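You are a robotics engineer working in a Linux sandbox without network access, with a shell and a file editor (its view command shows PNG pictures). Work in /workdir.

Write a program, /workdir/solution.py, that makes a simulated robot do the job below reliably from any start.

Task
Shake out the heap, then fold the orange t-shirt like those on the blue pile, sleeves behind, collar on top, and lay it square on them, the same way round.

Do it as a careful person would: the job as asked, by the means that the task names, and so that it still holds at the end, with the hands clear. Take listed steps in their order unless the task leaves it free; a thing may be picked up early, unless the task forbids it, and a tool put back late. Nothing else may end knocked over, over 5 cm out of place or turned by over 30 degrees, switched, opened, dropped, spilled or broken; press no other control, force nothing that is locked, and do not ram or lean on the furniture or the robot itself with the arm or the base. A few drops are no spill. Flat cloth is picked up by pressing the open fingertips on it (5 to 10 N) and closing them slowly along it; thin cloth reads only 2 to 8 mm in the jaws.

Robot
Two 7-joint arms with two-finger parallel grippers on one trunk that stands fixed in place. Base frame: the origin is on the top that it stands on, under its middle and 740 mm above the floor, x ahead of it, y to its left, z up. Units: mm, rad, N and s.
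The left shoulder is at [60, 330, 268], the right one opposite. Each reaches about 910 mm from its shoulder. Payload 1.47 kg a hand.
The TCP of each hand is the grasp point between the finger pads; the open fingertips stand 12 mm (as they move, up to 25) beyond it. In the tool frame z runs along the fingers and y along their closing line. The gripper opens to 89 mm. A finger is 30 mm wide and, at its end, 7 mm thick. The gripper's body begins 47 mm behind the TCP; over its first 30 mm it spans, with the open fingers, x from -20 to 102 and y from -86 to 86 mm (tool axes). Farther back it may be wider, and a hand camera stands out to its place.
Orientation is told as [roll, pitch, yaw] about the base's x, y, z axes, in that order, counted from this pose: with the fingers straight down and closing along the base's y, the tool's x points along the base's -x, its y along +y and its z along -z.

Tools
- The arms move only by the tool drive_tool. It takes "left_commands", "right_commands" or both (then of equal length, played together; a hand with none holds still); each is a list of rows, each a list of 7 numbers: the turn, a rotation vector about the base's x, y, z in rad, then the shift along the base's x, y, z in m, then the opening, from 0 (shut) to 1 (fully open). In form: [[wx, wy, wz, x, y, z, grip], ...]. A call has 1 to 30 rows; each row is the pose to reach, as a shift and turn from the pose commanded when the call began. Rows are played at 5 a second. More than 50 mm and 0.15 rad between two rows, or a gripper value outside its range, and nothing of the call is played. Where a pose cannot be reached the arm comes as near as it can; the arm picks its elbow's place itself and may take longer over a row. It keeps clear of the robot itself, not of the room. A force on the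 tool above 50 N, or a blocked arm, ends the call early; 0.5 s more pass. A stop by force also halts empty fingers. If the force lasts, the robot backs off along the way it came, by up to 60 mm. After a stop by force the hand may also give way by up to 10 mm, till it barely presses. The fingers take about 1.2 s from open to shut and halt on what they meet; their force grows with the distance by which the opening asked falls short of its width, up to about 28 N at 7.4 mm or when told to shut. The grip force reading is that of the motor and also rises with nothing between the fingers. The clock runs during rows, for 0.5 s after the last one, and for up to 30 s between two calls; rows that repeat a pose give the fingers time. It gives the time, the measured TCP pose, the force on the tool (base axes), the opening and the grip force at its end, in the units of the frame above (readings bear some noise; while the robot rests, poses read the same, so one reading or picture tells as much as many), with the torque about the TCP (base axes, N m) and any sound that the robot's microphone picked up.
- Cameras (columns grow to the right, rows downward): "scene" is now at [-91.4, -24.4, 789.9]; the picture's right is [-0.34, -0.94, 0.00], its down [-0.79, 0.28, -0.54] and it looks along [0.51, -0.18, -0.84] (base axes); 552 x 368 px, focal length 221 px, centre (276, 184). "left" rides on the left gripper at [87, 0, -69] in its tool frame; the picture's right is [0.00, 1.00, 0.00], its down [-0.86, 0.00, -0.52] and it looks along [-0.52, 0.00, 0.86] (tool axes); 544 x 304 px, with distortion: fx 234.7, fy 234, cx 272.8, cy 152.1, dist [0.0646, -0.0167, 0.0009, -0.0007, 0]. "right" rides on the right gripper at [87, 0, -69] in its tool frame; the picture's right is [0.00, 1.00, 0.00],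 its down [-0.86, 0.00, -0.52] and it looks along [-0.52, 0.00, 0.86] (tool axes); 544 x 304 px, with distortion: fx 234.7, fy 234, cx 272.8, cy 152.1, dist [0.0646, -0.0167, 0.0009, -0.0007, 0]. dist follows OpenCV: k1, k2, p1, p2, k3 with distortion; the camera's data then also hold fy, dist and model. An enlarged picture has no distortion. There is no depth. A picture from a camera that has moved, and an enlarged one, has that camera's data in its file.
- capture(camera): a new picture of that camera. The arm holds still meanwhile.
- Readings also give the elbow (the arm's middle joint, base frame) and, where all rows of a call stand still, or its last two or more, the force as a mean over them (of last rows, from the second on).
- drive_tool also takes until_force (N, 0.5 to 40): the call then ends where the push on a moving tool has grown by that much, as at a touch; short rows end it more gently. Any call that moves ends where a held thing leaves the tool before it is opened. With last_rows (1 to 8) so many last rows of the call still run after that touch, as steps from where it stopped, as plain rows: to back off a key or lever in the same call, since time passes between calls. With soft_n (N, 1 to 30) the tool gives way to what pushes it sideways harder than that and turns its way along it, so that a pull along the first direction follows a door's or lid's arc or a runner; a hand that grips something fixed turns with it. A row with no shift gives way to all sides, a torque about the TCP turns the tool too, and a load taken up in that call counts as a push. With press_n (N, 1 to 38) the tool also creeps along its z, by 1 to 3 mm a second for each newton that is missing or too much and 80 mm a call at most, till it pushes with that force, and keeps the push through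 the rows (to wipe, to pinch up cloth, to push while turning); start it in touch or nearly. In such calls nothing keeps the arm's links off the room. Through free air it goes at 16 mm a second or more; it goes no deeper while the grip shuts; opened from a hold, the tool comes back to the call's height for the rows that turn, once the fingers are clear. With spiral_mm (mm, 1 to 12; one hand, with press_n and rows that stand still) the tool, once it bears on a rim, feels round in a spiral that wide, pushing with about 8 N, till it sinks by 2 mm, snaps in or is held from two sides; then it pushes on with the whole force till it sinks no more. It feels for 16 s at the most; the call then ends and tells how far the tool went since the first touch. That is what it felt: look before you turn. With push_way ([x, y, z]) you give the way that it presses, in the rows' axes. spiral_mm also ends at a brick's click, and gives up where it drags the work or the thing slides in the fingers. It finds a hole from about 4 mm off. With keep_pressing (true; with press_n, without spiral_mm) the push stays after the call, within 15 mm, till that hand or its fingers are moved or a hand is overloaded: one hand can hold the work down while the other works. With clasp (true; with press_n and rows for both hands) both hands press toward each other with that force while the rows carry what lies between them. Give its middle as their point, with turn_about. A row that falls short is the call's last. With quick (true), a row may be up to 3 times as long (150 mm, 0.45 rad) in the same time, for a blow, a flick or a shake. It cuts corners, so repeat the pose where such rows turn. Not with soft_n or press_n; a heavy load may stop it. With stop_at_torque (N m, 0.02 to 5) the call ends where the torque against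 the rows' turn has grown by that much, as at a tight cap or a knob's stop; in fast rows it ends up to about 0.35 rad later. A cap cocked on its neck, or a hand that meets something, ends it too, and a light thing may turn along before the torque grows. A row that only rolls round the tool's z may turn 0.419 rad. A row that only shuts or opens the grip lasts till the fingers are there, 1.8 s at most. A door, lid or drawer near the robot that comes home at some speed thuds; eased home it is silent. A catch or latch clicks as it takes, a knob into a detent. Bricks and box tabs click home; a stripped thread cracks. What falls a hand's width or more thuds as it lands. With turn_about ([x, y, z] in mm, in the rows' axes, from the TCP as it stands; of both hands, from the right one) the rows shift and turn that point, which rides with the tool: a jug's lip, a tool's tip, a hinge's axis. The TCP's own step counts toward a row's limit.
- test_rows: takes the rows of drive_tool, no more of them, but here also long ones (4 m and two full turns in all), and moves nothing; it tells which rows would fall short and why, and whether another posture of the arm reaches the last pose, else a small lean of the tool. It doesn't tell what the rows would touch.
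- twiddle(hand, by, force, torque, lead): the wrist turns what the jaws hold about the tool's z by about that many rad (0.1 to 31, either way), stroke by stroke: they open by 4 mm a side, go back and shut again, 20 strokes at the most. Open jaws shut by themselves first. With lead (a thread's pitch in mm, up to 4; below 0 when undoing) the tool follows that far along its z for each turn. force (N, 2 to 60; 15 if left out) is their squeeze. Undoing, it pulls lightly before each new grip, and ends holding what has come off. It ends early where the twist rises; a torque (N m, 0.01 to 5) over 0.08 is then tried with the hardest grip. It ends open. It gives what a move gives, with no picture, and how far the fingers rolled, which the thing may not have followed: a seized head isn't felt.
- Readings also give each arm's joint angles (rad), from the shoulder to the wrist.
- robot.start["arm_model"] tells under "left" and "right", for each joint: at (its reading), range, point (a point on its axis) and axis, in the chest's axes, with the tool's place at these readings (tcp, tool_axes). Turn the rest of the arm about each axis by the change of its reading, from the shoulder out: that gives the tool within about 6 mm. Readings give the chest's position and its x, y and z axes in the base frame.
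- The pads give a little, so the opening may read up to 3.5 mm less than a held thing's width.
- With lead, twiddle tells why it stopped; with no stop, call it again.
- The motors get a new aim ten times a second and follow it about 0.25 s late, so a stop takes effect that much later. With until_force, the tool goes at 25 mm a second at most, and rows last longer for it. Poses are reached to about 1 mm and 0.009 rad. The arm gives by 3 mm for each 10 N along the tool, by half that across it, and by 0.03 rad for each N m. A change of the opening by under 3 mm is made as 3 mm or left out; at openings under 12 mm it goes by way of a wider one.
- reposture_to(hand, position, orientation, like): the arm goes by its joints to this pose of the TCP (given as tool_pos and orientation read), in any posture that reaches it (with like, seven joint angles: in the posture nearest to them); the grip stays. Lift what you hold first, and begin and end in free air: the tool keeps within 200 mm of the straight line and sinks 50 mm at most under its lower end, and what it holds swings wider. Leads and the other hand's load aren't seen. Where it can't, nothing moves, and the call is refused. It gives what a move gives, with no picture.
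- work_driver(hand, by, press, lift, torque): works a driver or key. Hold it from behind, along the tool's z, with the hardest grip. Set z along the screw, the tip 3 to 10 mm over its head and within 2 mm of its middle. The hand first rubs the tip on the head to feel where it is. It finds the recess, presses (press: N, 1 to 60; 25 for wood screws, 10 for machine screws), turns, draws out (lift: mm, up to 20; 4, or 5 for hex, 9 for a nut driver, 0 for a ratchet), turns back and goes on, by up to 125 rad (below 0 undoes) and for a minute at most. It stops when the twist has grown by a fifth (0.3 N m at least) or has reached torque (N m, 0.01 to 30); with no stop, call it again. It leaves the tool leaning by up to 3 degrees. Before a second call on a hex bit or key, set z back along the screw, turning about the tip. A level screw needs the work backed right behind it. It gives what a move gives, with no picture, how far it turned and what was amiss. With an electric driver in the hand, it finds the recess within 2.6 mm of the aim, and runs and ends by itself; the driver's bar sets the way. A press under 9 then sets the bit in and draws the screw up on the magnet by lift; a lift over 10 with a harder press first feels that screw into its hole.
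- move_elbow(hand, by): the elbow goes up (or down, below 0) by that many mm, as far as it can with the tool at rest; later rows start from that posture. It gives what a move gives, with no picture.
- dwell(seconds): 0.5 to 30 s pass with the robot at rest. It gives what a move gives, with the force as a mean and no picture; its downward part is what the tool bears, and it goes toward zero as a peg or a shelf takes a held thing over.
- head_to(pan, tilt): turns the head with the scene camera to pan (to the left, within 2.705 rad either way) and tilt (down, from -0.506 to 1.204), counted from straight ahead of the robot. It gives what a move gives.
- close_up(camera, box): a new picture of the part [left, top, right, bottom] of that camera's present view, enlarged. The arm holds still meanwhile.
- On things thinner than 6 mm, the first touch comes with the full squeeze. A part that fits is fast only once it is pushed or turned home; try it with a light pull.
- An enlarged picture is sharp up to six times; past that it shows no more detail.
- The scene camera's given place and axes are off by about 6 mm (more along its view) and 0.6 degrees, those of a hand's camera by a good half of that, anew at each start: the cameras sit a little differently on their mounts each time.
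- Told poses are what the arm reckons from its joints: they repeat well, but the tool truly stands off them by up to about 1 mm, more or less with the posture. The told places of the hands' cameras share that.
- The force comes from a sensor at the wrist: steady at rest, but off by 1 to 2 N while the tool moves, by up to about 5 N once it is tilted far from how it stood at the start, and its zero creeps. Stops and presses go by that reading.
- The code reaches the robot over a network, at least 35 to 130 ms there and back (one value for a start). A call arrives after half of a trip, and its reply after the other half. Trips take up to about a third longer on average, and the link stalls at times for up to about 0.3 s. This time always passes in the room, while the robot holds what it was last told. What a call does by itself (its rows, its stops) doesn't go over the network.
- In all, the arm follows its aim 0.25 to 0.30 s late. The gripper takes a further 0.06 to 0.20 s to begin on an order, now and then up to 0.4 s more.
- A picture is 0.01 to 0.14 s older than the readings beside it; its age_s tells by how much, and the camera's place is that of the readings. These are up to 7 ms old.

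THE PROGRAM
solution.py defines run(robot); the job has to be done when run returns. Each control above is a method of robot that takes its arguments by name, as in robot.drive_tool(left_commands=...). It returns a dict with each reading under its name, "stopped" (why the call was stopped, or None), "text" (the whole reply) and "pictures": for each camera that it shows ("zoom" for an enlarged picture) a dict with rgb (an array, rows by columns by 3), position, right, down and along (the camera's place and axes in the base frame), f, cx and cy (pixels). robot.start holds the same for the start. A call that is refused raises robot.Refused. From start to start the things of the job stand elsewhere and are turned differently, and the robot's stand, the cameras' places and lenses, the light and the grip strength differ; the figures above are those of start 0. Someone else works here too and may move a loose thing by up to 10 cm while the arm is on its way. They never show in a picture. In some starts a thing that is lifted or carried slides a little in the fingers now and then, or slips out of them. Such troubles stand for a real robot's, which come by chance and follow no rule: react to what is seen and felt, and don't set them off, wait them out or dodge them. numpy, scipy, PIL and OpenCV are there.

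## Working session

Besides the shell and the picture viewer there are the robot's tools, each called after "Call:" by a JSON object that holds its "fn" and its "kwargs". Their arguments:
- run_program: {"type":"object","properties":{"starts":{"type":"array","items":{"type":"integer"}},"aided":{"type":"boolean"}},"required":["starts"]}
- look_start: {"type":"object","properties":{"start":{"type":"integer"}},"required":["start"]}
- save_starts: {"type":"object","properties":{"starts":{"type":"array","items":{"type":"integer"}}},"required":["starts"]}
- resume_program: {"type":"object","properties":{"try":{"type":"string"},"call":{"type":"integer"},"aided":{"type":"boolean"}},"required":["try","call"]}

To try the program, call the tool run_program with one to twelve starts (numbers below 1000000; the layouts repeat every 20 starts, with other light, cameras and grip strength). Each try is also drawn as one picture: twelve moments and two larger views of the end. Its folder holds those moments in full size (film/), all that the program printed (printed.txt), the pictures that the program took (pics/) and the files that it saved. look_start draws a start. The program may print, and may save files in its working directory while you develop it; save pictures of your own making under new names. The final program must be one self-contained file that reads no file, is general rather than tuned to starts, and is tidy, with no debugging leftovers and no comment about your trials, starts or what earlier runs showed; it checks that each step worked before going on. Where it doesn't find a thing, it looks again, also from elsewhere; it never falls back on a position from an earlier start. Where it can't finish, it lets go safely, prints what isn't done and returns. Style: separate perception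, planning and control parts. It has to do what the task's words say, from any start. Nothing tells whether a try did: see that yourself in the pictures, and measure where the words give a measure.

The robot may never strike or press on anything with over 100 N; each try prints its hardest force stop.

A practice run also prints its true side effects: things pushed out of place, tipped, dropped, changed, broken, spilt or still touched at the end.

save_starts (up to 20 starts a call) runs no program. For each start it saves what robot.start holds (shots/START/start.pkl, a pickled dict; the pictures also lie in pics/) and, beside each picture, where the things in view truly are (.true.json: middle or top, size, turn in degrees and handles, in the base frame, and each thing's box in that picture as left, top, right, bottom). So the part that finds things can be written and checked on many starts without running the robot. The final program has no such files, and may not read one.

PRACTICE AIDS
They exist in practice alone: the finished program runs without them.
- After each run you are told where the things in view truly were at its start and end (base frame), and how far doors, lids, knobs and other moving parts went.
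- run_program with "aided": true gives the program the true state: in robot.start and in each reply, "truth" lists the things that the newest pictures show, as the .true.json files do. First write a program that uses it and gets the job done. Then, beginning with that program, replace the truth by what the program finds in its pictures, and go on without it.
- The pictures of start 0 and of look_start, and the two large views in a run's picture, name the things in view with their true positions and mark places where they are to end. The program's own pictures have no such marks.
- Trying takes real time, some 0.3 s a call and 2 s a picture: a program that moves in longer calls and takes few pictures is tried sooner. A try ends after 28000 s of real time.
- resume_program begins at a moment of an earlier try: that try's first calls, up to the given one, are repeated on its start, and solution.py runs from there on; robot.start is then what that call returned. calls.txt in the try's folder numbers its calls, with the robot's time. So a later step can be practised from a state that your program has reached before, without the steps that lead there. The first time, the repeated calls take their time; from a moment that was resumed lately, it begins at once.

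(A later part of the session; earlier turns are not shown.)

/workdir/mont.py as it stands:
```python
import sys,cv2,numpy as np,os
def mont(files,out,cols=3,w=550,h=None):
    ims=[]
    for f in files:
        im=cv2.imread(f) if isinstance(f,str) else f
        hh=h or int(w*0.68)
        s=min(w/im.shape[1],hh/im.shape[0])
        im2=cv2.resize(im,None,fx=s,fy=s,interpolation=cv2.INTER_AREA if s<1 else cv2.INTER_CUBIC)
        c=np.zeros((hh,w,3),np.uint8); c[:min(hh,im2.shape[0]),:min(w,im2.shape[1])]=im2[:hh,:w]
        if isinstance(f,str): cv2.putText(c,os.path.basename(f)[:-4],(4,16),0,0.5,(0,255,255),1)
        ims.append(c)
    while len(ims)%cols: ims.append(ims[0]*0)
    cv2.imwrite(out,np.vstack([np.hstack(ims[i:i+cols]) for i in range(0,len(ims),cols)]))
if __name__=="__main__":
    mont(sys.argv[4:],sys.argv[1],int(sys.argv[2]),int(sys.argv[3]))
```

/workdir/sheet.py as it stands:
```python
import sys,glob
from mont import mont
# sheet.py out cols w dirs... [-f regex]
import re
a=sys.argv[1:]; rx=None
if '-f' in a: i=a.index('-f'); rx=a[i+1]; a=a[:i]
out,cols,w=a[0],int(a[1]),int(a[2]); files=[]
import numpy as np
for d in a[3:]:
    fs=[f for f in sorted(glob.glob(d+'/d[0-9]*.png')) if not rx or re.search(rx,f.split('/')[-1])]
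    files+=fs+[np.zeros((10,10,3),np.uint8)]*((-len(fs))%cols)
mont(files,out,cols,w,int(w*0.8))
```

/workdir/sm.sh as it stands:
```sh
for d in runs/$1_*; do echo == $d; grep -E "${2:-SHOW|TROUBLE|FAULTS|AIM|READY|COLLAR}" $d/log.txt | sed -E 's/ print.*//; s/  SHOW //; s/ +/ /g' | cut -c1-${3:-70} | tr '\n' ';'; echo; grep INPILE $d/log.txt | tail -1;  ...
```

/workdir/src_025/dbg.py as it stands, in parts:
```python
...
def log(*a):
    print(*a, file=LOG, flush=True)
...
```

```bash
cd /workdir; sh sm.sh 026 'SHOW|TROUBLE|FAULTS|SLEEVES' 52 | sed -E 's/\.0//g; s/ 0\. 400\.\] ?\[?[^;]*;/];/g'; python3 sheet.py s.png 9 220 runs/026_start{603,636,657,678,699,711} -f 'detail'
```

```text
== runs/026_start603
1 spread 0.349 0.558 [ 344. -172. 18.];2 tips ;3 spread 0.921 0.951 [ 329. -114. -8.];4 hem ;5 spread 0.933 0.949 [ 158. -116. -2.];6 shoulders ;7 spread 0.978 0.979 [ 220. -111. 1.];8 spread 0.973 0.974 [ 162. -115. 2.]; SLEEVES [[325, 243], [351, -242]] -346;10 spread 0.966 0.970 [ 169. -114. 2.]; SLEEVES [[320, 242], [342, -241]] -344;12 shoulders ;13 spread 0.977 0.979 [ 228. -119. 1.];14 spread 0.974 0.975 [ 163. -120. 1.]; SLEEVES [[325, 237], [350, -244]] -358;16 spread 0.966 0.968 [ 168. -123. 2.]; SLEEVES [[321, 233], [339, -246]] -358;18 shoulders ;19 spread 0.981 0.982 [ 226. -116. 1.];20 spread 0.972 0.973 [ 161. -117. 1.]; SLEEVES [[327, 242], [362, -218]] -330;22 spread 0.960 0.966 [ 166. -114. 0.]; SLEEVES [[316, 242], [336, -244]] -358;24 side 125 61;25 left folded 0.973 [ 166. -104. -2. 94. 91.];26 left folded 0.973 [166. -14. 1. 91. 88.];27 side 62 134;28 strip 440 177 92;30 half 178;31 packet 225 179 92;33 stack 213; FAULTS beyond [[8, 10], [1, 10]] size [ 9. ;
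  INPILE own [[-69, -79, 44], [-54, 61, 49], [-44, -38, 57], [-50, 15, 45]] box [[118, -77], [112, 85], [-104, 92], [-90, -105]] neck [-107, 3, 43] top 77 pile seen [2, -1, 0]
== runs/026_start636
1 spread 0.346 0.564 [ 341. -180. 11.];2 tips ;3 spread 0.811 0.843 [ 340. -173. 3.];4 hem ;5 spread 0.921 0.947 [ 146. -169. 0.];6 shoulders ;7 spread 0.973 0.983 [ 221. -168. 3.];8 spread 0.975 0.978 [ 159. -167. 2.]; SLEEVES [[334, 249], [344, -226]] -382;10 spread 0.962 0.968 [ 162. -167. 2.]; SLEEVES [[330, 249], [334, -233]] -390;12 shoulders ;13 spread 0.973 0.980 [ 227. -170. 0.];14 spread 0.973 0.974 [ 162. -171. 1.]; SLEEVES [[332, 244], [343, -236]] -402;16 spread 0.964 0.966 [ 165. -166. 0.]; SLEEVES [[323, 244], [343, -236]] -402;18 shoulders ;19 spread 0.974 0.975 [ 218. -167. 0.];20 spread 0.970 0.970 [ 163. -167. 1.]; SLEEVES [[327, 246], [339, -242]] -404;22 spread 0.961 0.964 [ 165. -166. 0.]; SLEEVES [[323, 248], [341, -238]] -404; TROUBLE stopped in row 7 (right hand): the force on;24 spread 0.961 0.964 [ 165. -166. 0.]; SLEEVES [[323, 248], [341, -238]] -404;26 spread 0.974 0.976 [ 167. -184. 0.]; SLEEVES [[329, 248], [361, -220]] -404;28 side 132 62;29 left folded 0.985 [ 166. -166. -2. 92. 83.];30 left folded 0.972 [166. -17. 2. 90. 85.];31 side 66 135;32 strip 435 169 94;34 half 174;35 packet 215 170 91;37 stack 203; FAULTS beyond [[1, -3], [-3, -9]] size [ -2;
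  INPILE own [[-75, -35, 46], [-61, 38, 56], [-11, -30, 62], [-12, 59, 54]] box [[109, -83], [112, 76], [-97, 88], [-101, -80]] neck [-101, 8, 43] top 78 pile seen [1, -2, 0]
== runs/026_start657
1 spread 0.346 0.542 [ 331. -174. 11.];2 tips ;3 spread 0.854 0.903 [320. -35. 3.];4 hem ;5 spread 0.928 0.955 [162. -19. 0.];6 shoulders ;7 spread 0.985 0.986 [227. -18. 0.];8 spread 0.973 0.976 [160. -17. 0.]; SLEEVES [[326, 241], [346, -239]] -256;10 spread 0.958 0.964 [163. -15. 0.]; SLEEVES [[333, 237], [341, -241]] -256;12 shoulders ;13 spread 0.976 0.977 [234. -20. 0.];14 spread 0.967 0.968 [158. -23. 1.]; SLEEVES [[338, 244], [337, -246]] -264;16 spread 0.953 0.961 [162. -25. 2.]; SLEEVES [[337, 239], [331, -247]] -262;18 shoulders ;19 spread 0.970 0.974 [229. -24. 2.];20 spread 0.971 0.972 [159. -25. 2.]; SLEEVES [[337, 245], [338, -245]] -258;22 spread 0.957 0.962 [164. -31. 4.]; SLEEVES [[336, 242], [324, -248]] -258;24 side 131 60;25 left folded 0.974 [160. -11. 0. 93. 85.];26 side 60 131;27 strip 440 178 93;29 half 175;30 packet 225 181 92;32 stack 217; FAULTS beyond [[15, -6], [8, 10]] size [23.;
  INPILE own [[-48, -43, 44], [-56, 40, 47], [-41, -44, 56], [-36, 28, 50]] box [[129, -78], [112, 85], [-109, 79], [-83, -113]] neck [-109, -20, 43] top 72 pile seen [2, -1, 0]
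== runs/026_start678
1 spread 0.340 0.551 [ 346. -187. 20.];2 tips ;3 spread 0.917 0.949 [327. -92. -7.];4 hem ;5 spread 0.852 0.904 [165. -86. 1.];6 shoulders ;7 spread 0.979 0.981 [222. -87. 5.];8 spread 0.971 0.977 [158. -95. 6.]; SLEEVES [[333, 230], [330, -234]] -294;10 spread 0.952 0.958 [163. -98. 7.]; SLEEVES [[333, 233], [322, -235]] -294;12 shoulders ;13 spread 0.972 0.974 [225. -80. -0.];14 spread 0.967 0.970 [157. -80. -1.]; SLEEVES [[329, 243], [334, -239]] -324;16 spread 0.954 0.958 [162. -79. 0.]; SLEEVES [[330, 235], [326, -245]] -324;18 shoulders ;19 spread 0.968 0.971 [224. -80. 0.];20 spread 0.966 0.969 [158. -84. 0.]; SLEEVES [[330, 242], [331, -240]] -322;22 spread 0.952 0.961 [161. -87. 2.]; SLEEVES [[329, 239], [322, -245]] -322;24 spread 0.963 0.970 [168. -90. 0.]; SLEEVES [[322, 242], [322, -246]] -336;26 side 126 60;27 left folded 0.971 [158. -71. -1. 91. 80.];28 left folded 0.975 [159. -15. 0. 91. 82.];29 side 65 133;30 strip 435 167 95;32 half 173;33 packet 219 168 93;35 stack 208; FAULTS beyond [[2, -1], [2, -2]] size [ 4. ;
  INPILE own [[-70, -53, 49], [-65, 48, 53], [-34, -46, 70], [-20, 50, 53]] box [[105, 85], [-107, 85], [-98, -82], [111, -79]] neck [-104, -2, 43] top 78 pile seen [2, -1, 0]
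== runs/026_start699
1 spread 0.335 0.505 [ 328. -165. 14.];2 tips ;3 spread 0.854 0.895 [308. -37. -6.];4 hem ;5 spread 0.898 0.941 [159. -23. -2.];6 shoulders ;7 spread 0.969 0.972 [223. -27. 4.];8 spread 0.965 0.971 [160. -34. 4.]; SLEEVES [[339, 243], [322, -239]] -250;10 spread 0.957 0.965 [165. -36. 5.]; SLEEVES [[337, 237], [312, -245]] -250;12 shoulders ;13 spread 0.972 0.977 [233. -7. -3.];14 spread 0.966 0.972 [157. -6. -2.]; SLEEVES [[341, 243], [318, -239]] -254;16 spread 0.950 0.960 [161. -2. -2.]; SLEEVES [[336, 239], [313, -242]] -252;18 shoulders ;19 spread 0.964 0.969 [222. -20. 0.];20 spread 0.969 0.973 [164. -21. 0.]; SLEEVES [[332, 243], [334, -241]] -262;22 spread 0.952 0.964 [172. -19. 0.]; SLEEVES [[322, 241], [324, -243]] -262;24 spread 0.962 0.966 [175. -30. 0.]; SLEEVES [[323, 246], [321, -246]] -276;26 side 128 62;27 left folded 0.970 [170. -3. -5. 95. 94.];28 side 59 133;29 strip 435 176 94;31 half 168;32 packet 232 178 92;34 stack 223; FAULTS beyond [[10, -2], [2, 2]] size [12. ;
  INPILE own [[-45, -38, 46], [-49, 42, 47], [-38, -36, 56], [-26, 48, 54]] box [[121, -88], [120, 81], [-102, 91], [-101, -96]] neck [-110, -7, 43] top 73 pile seen [2, -2, 0]
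== runs/026_start711
1 spread 0.383 0.626 [ 335. -168. 16.];2 tips ;3 spread 0.788 0.870 [312. -43. -7.];4 hem ;5 spread 0.926 0.945 [153. -71. 0.];6 side ;7 spread 0.913 0.937 [397. 84. -94.];8 hem ;9 spread 0.888 0.926 [175. -64. 0.];10 shoulders ;11 spread 0.955 0.959 [252. -60. -3.];12 spread 0.939 0.956 [159. -53. -3.]; SLEEVES [[336, 225], [350, -219]] -292;14 spread 0.928 0.950 [165. -59. -2.]; SLEEVES [[332, 230], [339, -218]] -292;16 shoulders ;17 spread 0.977 0.981 [239. -83. 2.];18 spread 0.956 0.968 [159. -83. 2.]; SLEEVES [[337, 239], [338, -233]] -306;20 spread 0.944 0.963 [166. -86. 3.]; SLEEVES [[333, 235], [324, -237]] -306;22 shoulders ;23 spread 0.969 0.973 [235. -82. 2.];24 spread 0.960 0.968 [154. -85. 2.]; SLEEVES [[333, 243], [331, -239]] -314;26 spread 0.947 0.960 [157. -84. 2.]; SLEEVES [[330, 242], [328, -240]] -314;28 spread 0.951 0.967 [164. -96. 2.]; SLEEVES [[322, 248], [323, -242]] -328;30 side 125 59;31 left folded 0.972 [157. -80. 1. 93. 90.];32 left folded 0.967 [160. -14. -1. 94. 97.];33 side 60 130;34 strip 437 190 91;36 half 169;37 packet 229 191 88;39 stack 216; FAULTS beyond [[11, 15], [15, 26]] size [26;
  INPILE own [[-56, -97, 10], [-43, 45, 48], [-52, -28, 48], [-78, -77, 43]] box [[107, -90], [125, 75], [-87, 119], [-89, -137]] neck [-114, 27, 42] top 75 pile seen [2, -2, 0]
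```

View /workdir/s.png

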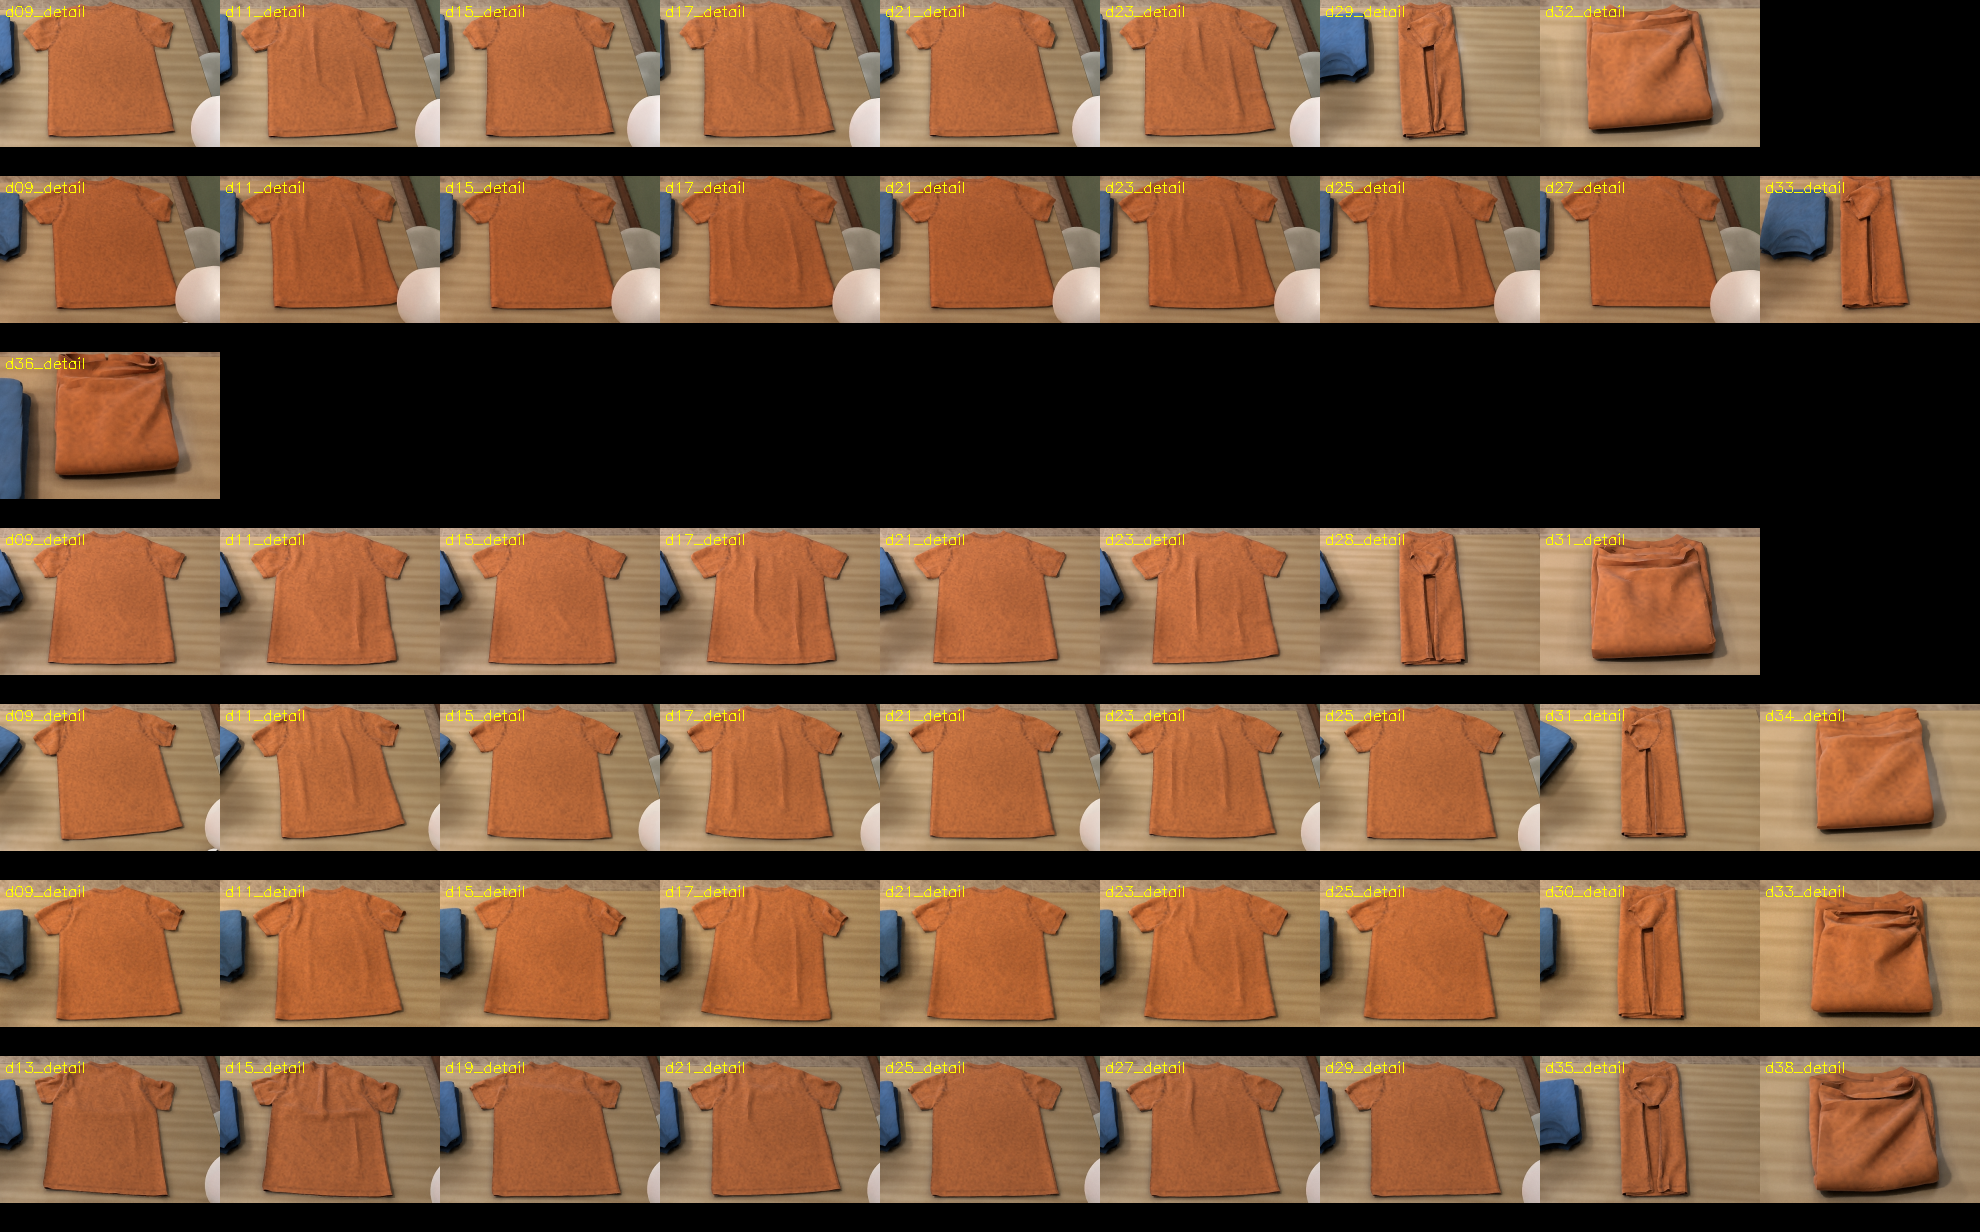

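```bash
cd /workdir && python3 - <<'E'
import glob,cv2,numpy as np
from mont import mont
rows=[]
for d in ['026_start711','025_start480','026_start657','026_start603','026_start678','026_start699']:
    fs=sorted(glob.glob(f'runs/{d}/d[0-9]*.png'))
    det=[f for f in fs if 'detail' in f][-2:]
    rows+=det+[f for f in fs if 'h_packet' in f or 'h_mid' in f or 'h_end' in f]
mont(rows,'s.png',5,400,270)
E
python3 corners.py runs/026_start711 runs/025_start480 runs/026_start657 runs/026_start678
```

```text
== runs/026_start711 ['5', '15', '19']
  strip [[-422, -32, 12], [-416, 0, 11], [-88, -44, 15], [-100, 41, 28], [0, 0, 2]]
  packet [[-17, -13, 4], [-30, 19, 10], [-87, -44, 11], [-97, 42, 17], [0, 0, 3]]
  stack [[-17, -13, 4], [-30, 19, 10], [-87, -44, 11], [-97, 42, 17], [0, 0, 3]]
  packet hands z 325 span 161 [[24, -116, 108], [11, 42, 130], [1, -36, 151], [17, -69, 100], [-17, 13, 79]]
  mid hands z 206 span 164 [[-45, -96, 11], [-69, 38, 49], [-58, -29, 50], [-70, -74, 45], [-116, 20, 3]]
  down hands z 87 span 164 [[-156, -97, 10], [-144, 46, 48], [-153, -27, 47], [-177, -76, 43], [-217, 27, 41]]
== runs/025_start480 ['5', '15', '19']
  strip [[-408, -6, 28], [-414, 8, 14], [-97, -47, 18], [-112, 18, 26], [0, 0, 2]]
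  packet [[-29, -11, 8], [-26, -6, 16], [-95, -51, 14], [-111, 15, 22], [0, 0, 2]]
  stack [[-29, -11, 8], [-26, -6, 16], [-95, -51, 14], [-111, 15, 22], [0, 0, 2]]
  packet hands z 324 span 161 [[10, -120, 109], [5, 44, 120], [-4, -33, 152], [13, -63, 97], [-32, 22, 78]]
  mid hands z 206 span 163 [[-37, -106, 9], [-78, 45, 47], [-56, -16, 51], [-77, -68, 43], [-118, 26, 5]]
  down hands z 86 span 163 [[-139, -119, 2], [-158, 37, 48], [-141, -32, 46], [-165, -80, 43], [-214, 11, 38]]
== runs/026_start657 ['5', '15', '19']
  strip [[-423, -29, 12], [-418, -1, 17], [-97, -56, 7], [-89, 45, 21], [0, 0, 3]]
  packet [[-15, -16, 4], [-20, 8, 5], [-97, -57, 6], [-89, 44, 15], [0, 0, 4]]
  stack [[-15, -16, 4], [-20, 8, 5], [-97, -57, 6], [-89, 44, 15], [0, 0, 4]]
  packet hands z 320 span 160 [[10, -35, 119], [10, 35, 116], [-9, -51, 162], [2, 39, 150], [-21, -9, 80]]
  mid hands z 203 span 162 [[-67, -37, 44], [-67, 42, 47], [-72, -38, 61], [-46, 33, 49], [-111, -12, 7]]
  down hands z 85 span 162 [[-135, -55, 44], [-150, 27, 48], [-129, -55, 56], [-129, 18, 50], [-197, -36, 43]]
== runs/026_start678 ['5', '15', '19']
  strip [[-422, -17, 18], [-421, 6, 12], [-97, -64, 9], [-105, 54, 19], [0, 0, 4]]
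  packet [[-1, -31, 7], [-4, 16, 5], [-95, -66, 8], [-104, 54, 14], [0, 0, 4]]
  stack [[-1, -31, 7], [-4, 16, 5], [-95, -66, 8], [-104, 54, 14], [0, 0, 4]]
  packet hands z 312 span 160 [[9, -42, 95], [10, 43, 95], [-11, -48, 158], [8, 57, 170], [-24, 3, 78]]
  mid hands z 198 span 163 [[-70, -48, 43], [-75, 45, 43], [-79, -42, 73], [-50, 52, 70], [-119, 2, 9]]
  down hands z 85 span 162 [[-165, -49, 50], [-158, 53, 54], [-128, -42, 70], [-115, 53, 53], [-199, 1, 43]]
```

View /workdir/s.png

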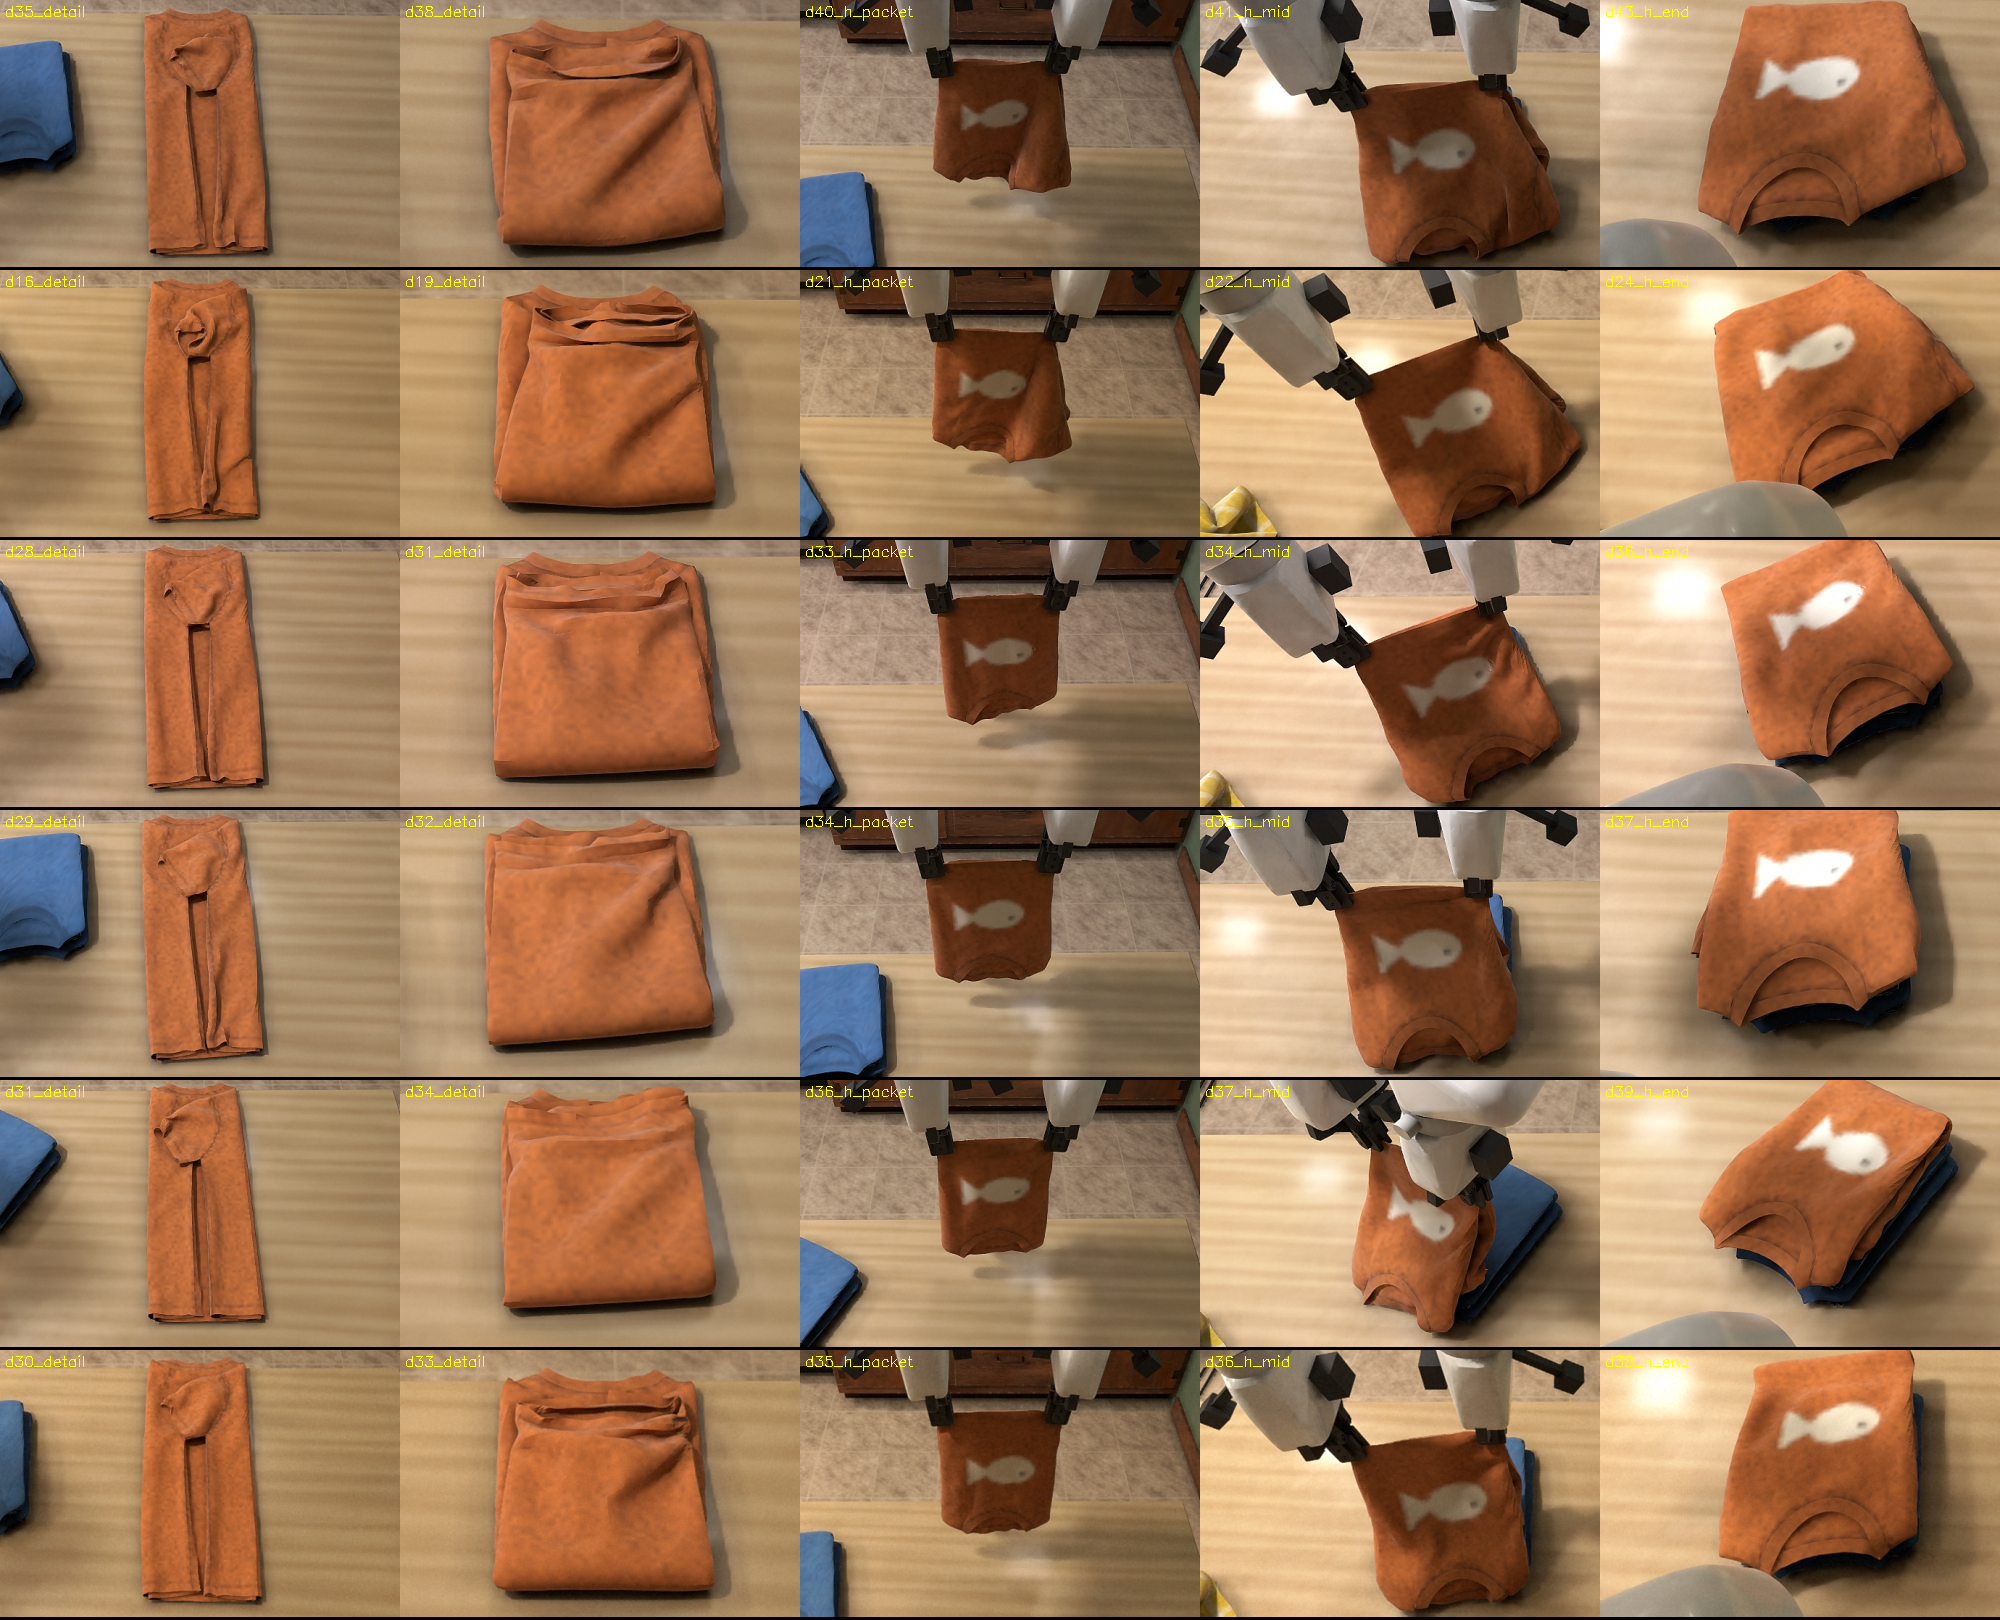

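```bash
cd /workdir && cat > grip.py <<'E'
import re,sys,glob,ast
import numpy as np
for d in sys.argv[1:]:
    L=open(d+'/log.txt').read().split('\n')
    var=L[0]
    g=lambda k:(re.search(r"'%s': ([-\w.']+)"%k,var) or [0,'?'])[1]
    for i,l in enumerate(L):
        if re.match(r'  SHOW \d+ stack',l):
            ws=[];tr=None;pos=None
            for m in L[i+1:i+40]:
                if 'drive_tool' in m:
                    w=[float(x) for x in re.findall(r' w([\d.]+)',m)]
                    if max(w)<20:
                        ws.append(w)
                        if pos is None: pos=[np.array(p.split(),float) for p in re.findall(r'\|[lr] ([-\d ]+?) F',m)]
                if 'TRUTH packet' in m and ws and tr is None: tr=ast.literal_eval(re.search(r'(\[\[.*?\]\])',m)[1])
            pk=[x for x in L[:i] if re.match(r'  SHOW \d+ packet',x)][-1].split()[3:6]
            st=[x for x in L[:i] if re.match(r'  SHOW \d+ strip',x)][-1].split()[3:6]
            fin=[x for x in L[i:] if 'INPILE' in x]
            box=ast.literal_eval(re.search(r'box (\[\[.*?\]\])',fin[0])[1]) if fin else None
            mid=(pos[0]+pos[1])/2 if pos else None
            print(d[5:], 'in',g('inset'),'op',g('open'),'tap',g('taper'),'strip',st[1],'pk',pk, 'w',ws[:2], 'z',[p[2] for p in pos] if pos else None,'span',round(np.linalg.norm(pos[0]-pos[1])) if pos else None,
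               'hang y',[int(t[1]-mid[1]) for t in tr] if tr else None,'y',(max(b[1] for b in box),min(b[1] for b in box)) if box else None)
            break
E
python3 grip.py runs/01[5-9]_* runs/02[1356]_* 2>&1 | tr -d "'" | cut -c1-200
```

```text
019_start132 in 10 op 42 tap ? strip 190 pk [231, 189, 91] w [[7.1, 7.1], [6.8, 6.5]] z [np.float64(32.0), np.float64(32.0)] span 163 hang y [-66, 64, -13, 35] y (95, -88)
019_start156 in 16 op 50 tap ? strip 195 pk [225, 201, 91] w [[4.3, 5.2], [4.3, 4.9]] z [np.float64(32.0), np.float64(30.0)] span 170 hang y [-54, 34, -46, 41] y (97, -102)
019_start173 in 10 op 42 tap ? strip 196 pk [229, 192, 93] w [[7.0, 5.8], [6.7, 5.8]] z [np.float64(33.0), np.float64(32.0)] span 164 hang y [-64, 54, -21, 40] y (119, -97)
019_start180 in 16 op 50 tap ? strip 183 pk [223, 178, 93] w [[6.4, 4.5], [5.1, 4.0]] z [np.float64(32.0), np.float64(33.0)] span 156 hang y [-51, 42, 31, 8] y (116, -92)
019_start218 in 10 op 42 tap ? strip 186 pk [222, 186, 90] w [[7.2, 8.1], [6.7, 7.2]] z [np.float64(33.0), np.float64(32.0)] span 158 hang y [-62, 41, -42, 31] y (93, -94)
019_start223 in 16 op 50 tap ? strip 189 pk [232, 190, 91] w [[6.5, 5.9], [5.9, 4.9]] z [np.float64(32.0), np.float64(33.0)] span 159 hang y [-42, 23, -56, 28] y (95, -90)
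021_start252 in 10 op 42 tap 7 strip 177 pk [225, 169, 91] w [[7.2, 7.2], [6.8, 5.2]] z [np.float64(31.0), np.float64(32.0)] span 158 hang y [-63, 31, 15, 53] y (76, -83)
021_start273 in 10 op 42 tap 13 strip 182 pk [222, 183, 92] w [[6.3, 6.0], [6.0, 5.1]] z [np.float64(32.0), np.float64(33.0)] span 157 hang y [-67, 37, -58, 7] y (107, -91)
021_start287 in 5 op 36 tap 13 strip 188 pk [222, 194, 90] w [[6.1, 6.5], [6.1, 4.6]] z [np.float64(32.0), np.float64(32.0)] span 162 hang y [-48, 47, -18, 60] y (100, -97)
021_start309 in 10 op 42 tap 19 strip 175 pk [221, 175, 93] w [[6.8, 6.4], [6.4, 6.4]] z [np.float64(31.0), np.float64(30.0)] span 157 hang y [-17, 34, -59, 63] y (85, -94)
021_start322 in 5 op 36 tap 13 strip 172 pk [219, 172, 91] w [[6.3, 3.3], [6.0, 2.7]] z [np.float64(31.0), np.float64(31.0)] span 158 hang y [-106, 50, 8, 12] y (101, -110)
023_start373 in 5 op 36 tap 19 strip 176 pk [224, 177, 90] w [[6.8, 6.8], [5.9, 6.5]] z [np.float64(31.0), np.float64(31.0)] span 158 hang y [-41, 14, -64, 44] y (80, -88)
023_start385 in 5 op 36 tap 19 strip 186 pk [226, 186, 93] w [[4.3, 8.2], [3.3, 2.6]] z [np.float64(32.0), np.float64(32.0)] span 158 hang y [-56, 43, -34, 35] y (101, -106)
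023_start408 in 5 op 36 tap 19 strip 173 pk [228, 174, 92] w [[6.5, 6.5], [5.2, 4.8]] z [np.float64(30.0), np.float64(31.0)] span 157 hang y [-34, 18, -57, 51] y (80, -94)
023_start424 in 5 op 36 tap 19 strip 177 pk [219, 179, 90] w [[6.7, 6.4], [6.4, 6.4]] z [np.float64(32.0), np.float64(31.0)] span 158 hang y [-59, -2, -74, 19] y (92, -94)
023_start441 in 5 op 36 tap 19 strip 176 pk [220, 176, 93] w [[5.9, 8.6], [5.9, 4.3]] z [np.float64(31.0), np.float64(31.0)] span 158 hang y [-49, 36, -55, 50] y (98, -87)
025_start480 in 5 op 36 tap 19 strip 178 pk [228, 178, 92] w [[4.5, 2.6], [3.8, 2.6]] z [np.float64(31.0), np.float64(32.0)] span 158 hang y [-120, 45, -33, -63] y (118, -127)
025_start526 in 5 op 36 tap 19 strip 170 pk [217, 169, 93] w [[6.3, 5.6], [6.3, 3.8]] z [np.float64(30.0), np.float64(30.0)] span 157 hang y [-44, 40, -56, 24] y (83, -84)
025_start550 in 5 op 36 tap 19 strip 176 pk [228, 178, 91] w [[6.8, 3.6], [6.4, 3.6]] z [np.float64(32.0), np.float64(30.0)] span 158 hang y [-29, 54, -53, 53] y (80, -93)
025_start574 in 5 op 36 tap 19 strip 169 pk [216, 171, 93] w [[5.9, 4.0], [5.2, 3.6]] z [np.float64(31.0), np.float64(30.0)] span 159 hang y [-59, 18, -40, 56] y (101, -78)
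025_start595 in 5 op 36 tap 19 strip 181 pk [226, 182, 91] w [[6.5, 3.1], [6.1, 2.7]] z [np.float64(30.0), np.float64(32.0)] span 158 hang y [-25, 31, -25, 23] y (97, -91)
026_start603 in 5 op 36 tap 19 strip 177 pk [225, 179, 92] w [[6.7, 4.8], [5.3, 4.5]] z [np.float64(32.0), np.float64(31.0)] span 158 hang y [-45, 53, -34, 51] y (92, -105)
026_start636 in 5 op 36 tap 19 strip 169 pk [215, 170, 91] w [[7.1, 6.8], [6.8, 6.1]] z [np.float64(31.0), np.float64(31.0)] span 158 hang y [-25, 40, -24, 69] y (88, -83)
026_start657 in 5 op 36 tap 19 strip 178 pk [225, 181, 92] w [[6.8, 6.8], [5.9, 6.5]] z [np.float64(31.0), np.float64(30.0)] span 156 hang y [-33, 38, -50, 42] y (85, -113)
026_start678 in 5 op 36 tap 19 strip 167 pk [219, 168, 93] w [[6.3, 4.4], [5.9, 4.4]] z [np.float64(32.0), np.float64(30.0)] span 158 hang y [-36, 50, -43, 64] y (85, -82)
026_start699 in 5 op 36 tap 19 strip 176 pk [232, 178, 92] w [[6.8, 6.8], [6.5, 6.0]] z [np.float64(31.0), np.float64(31.0)] span 158 hang y [-32, 39, -42, 54] y (91, -96)
026_start711 in 5 op 36 tap 19 strip 190 pk [229, 191, 88] w [[7.2, 2.7], [6.3, 2.4]] z [np.float64(31.0), np.float64(32.0)] span 159 hang y [-110, 47, -31, -63] y (119, -137)
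```

```bash
cd /workdir && python3 - <<'E'
import re,glob
for d in sorted(glob.glob('runs/02[1356]_*')):
    L=open(d+'/log.txt').read().split('\n'); out=[]
    for i,l in enumerate(L):
        m=re.match(r'  SHOW \d+ (side \d|half|stack|shoulders|hem|tips)',l)
        if m:
            ws=[]
            for k in L[i+1:i+16]:
                if 'drive_tool' in k:
                    w=[float(x) for x in re.findall(r' w([\d.]+)',k)]
                    if max(w)<20: ws.append(w)
            if ws and m[1][:4] in('side','half','stac'): out.append(f"{m[1][:4]} {ws[0]}")
    print(d[5:],*out[:4])
E
cat src/x_stack.py; grep -n "force on the tool passed" -B4 runs/026_start636/log.txt | sed -E 's/drive_tool //' | cut -c1-330
```

```text
021_start252 side [4.3, 2.9] side [2.9, 3.6] half [4.0, 6.8] stac [7.2, 7.2]
021_start273 side [2.4, 3.3] side [3.3, 3.6] half [4.5, 4.5] stac [6.3, 6.0]
021_start287 side [1.9, 2.3] side [3.0, 3.0] half [3.0, 3.0] stac [6.1, 6.5]
021_start309 side [2.9, 2.9] side [2.9, 3.3] half [4.0, 4.4] stac [6.8, 6.4]
021_start322 side [3.6, 2.4] side [3.6, 3.9] half [4.5, 2.7] stac [6.3, 3.3]
021_start341
023_start373 side [3.6, 2.3] side [2.3, 2.9] half [3.6, 4.3] stac [6.8, 6.8]
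023_start385 side [2.3, 3.6] side [2.6, 2.6] half [3.6, 4.0] stac [4.3, 8.2]
023_start408 side [3.2, 2.8] side [3.5, 2.5] half [3.5, 4.5] stac [6.5, 6.5]
023_start424 side [3.5, 3.2] side [6.1, 3.5] half [4.0, 4.5] stac [6.7, 6.4]
023_start441 side [2.3, 3.1] side [2.3, 2.7] half [3.9, 3.9] stac [5.9, 8.6]
023_start471
025_start480 side [2.6, 2.6] side [3.2, 2.9] half [3.8, 3.8] stac [4.5, 2.6]
025_start503
025_start526 side [2.4, 2.4] side [7.7, 3.5] half [4.5, 3.1] stac [6.3, 5.6]
025_start550 side [3.2, 2.9] side [2.9, 2.3] half [8.5, 3.6] stac [6.8, 3.6]
025_start574 side [2.9, 6.8] side [2.9, 2.9] half [4.9, 3.6] stac [5.9, 4.0]
025_start595 side [3.7, 2.4] side [2.4, 3.1] half [3.7, 3.7] stac [6.5, 3.1]
026_start603 side [2.5, 3.6] side [2.8, 3.1] half [3.9, 3.9] stac [6.7, 4.8]
026_start636 side [2.7, 2.7] side [2.4, 3.1] half [4.4, 4.1] stac [7.1, 6.8]
026_start657 side [2.3, 3.2] side [2.9, 2.9] half [4.3, 4.3] stac [6.8, 6.8]
026_start678 side [3.3, 2.2] side [4.1, 3.0] half [3.7, 4.4] stac [6.3, 4.4]
026_start699 side [3.2, 2.8] side [2.5, 2.8] half [3.5, 8.0] stac [6.8, 6.8]
026_start711 side [3.3, 2.7] side [2.7, 3.9] half [3.9, 3.9] stac [7.2, 2.7]
P = dict(past=-15, low=18, path="glance")
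PILES={0:(375,380,124),1:(354,228,77),2:(367,308,93),3:(419,251,96),4:(394,373,120),5:(361,370,75),6:(446,333,90),7:(417,223,79),8:(355,379,88),9:(394,207,90),10:(403,256,96),11:(374,275,101),12:(401,180,61),13:(346,220,112),14:(416,265,92),15:(374,304,72),16:(405,191,90),17:(388,360,117),18:(395,329,60),19:(370,333,98)}
def run(robot):
    arms = Arms(robot); eyes = Eyes(arms); hands = Hands(arms, eyes)
    hands.check_hold = lambda: None
    mode = variant() // 20 % 6
    for k in [(13, 0, 5, 9), (11, 4, 18, 12), (1, 17, 8, 7)][mode % 3]:
        x, y, a = PILES[k]
        pile = Pile(Frame((x, y), np.radians(a - 90)).place([(-110,60),(-95,92),(110,92),(110,-92),(-95,-92),(-110,-60)]), 42.)
        inward = (0.13, 0.25)[mode // 3]
        lane = free_lane(pile, clipped(SHIRT, np.array([0, 1.]), 92), 160, 18, (0, -0.08, -0.16))
        grips = [Grip(lane.place((225, s * 78)), lane.along, 36) for s in (1, -1)]
        arms.park()
        log("CASE", k, inward)
        try:
            hands.hover(grips, pile.frame, 100)
            hands.both([dict(w=0)])
            middle, _, span = hands.line(); path = stack_path(pile, 222)
            hands.carry([(*(middle[:2] + lane.along * 100), path[0][2])], span=156)
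            hands.carry(path[:1], pile.frame.angle + PI / 2, 160, inward, step=30, hold=4)
            for i in (1, 3, 5):
                hands.carry(path[i:i + 2], inward=inward, step=25)
                log("  LEAN", [[round(float(v), 2) for v in pile.frame.local(pile.frame.origin + arms.pose[h][4:6])] for h in HANDS], [round(dist(arms.reply[h + "_tool_pos"], arms.pose[h][:3])) for h in HANDS])
            hands.release(pile.frame.along, sweep=15)
        except (Trouble, robot.Refused) as e:
            log("  TROUBLE", e); print(k, str(e)[:50])
            arms.move({h: [dict(z=330)] for h in HANDS})
    arms.park()
292-[203] close_up t=None real=1 
293-[204] reposture_to t=382.9 real=4  |l 492 -271 121 F 0.3 -0.6 -0.1 w30.3 q 0.9 0.9 0.0 1.1 -0.0 0.9 -0.6 |r 380 -480 300 F -0.1 -0.3 -0.1 w29.9 q -0.4 -0.4 -0.0 2.2 0.0 1.3 1.1
294-  REFUSED right [ 2.624e+02 -2.744e+02  1.209e+02  4.700e+00 -3.000e-01 -1.000e-01
295-  3.000e+01] it found no way there; nothing moved
296:[205] t=385.1 real=2 stopped in row 7 (right hand): the force on the tool passed its limit at 50 N (the readings are from after the |l 499 -265 114 F 0.3 -0.4 -0.3 w30.3 q 0.9 0.9 0.0 1.2 -0.0 0.8 -0.6 |r 352 -323 170 F 0.2 -0.1 0.2 w29.9 q 0.1 -0.5 -0.1 2.7 -0.0 1.0 -0.7
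297:  TROUBLE stopped in row 7 (right hand): the force on the tool passed its limit at 50 N (the readings are from after the stop); the commanded pose is now the measured one
```

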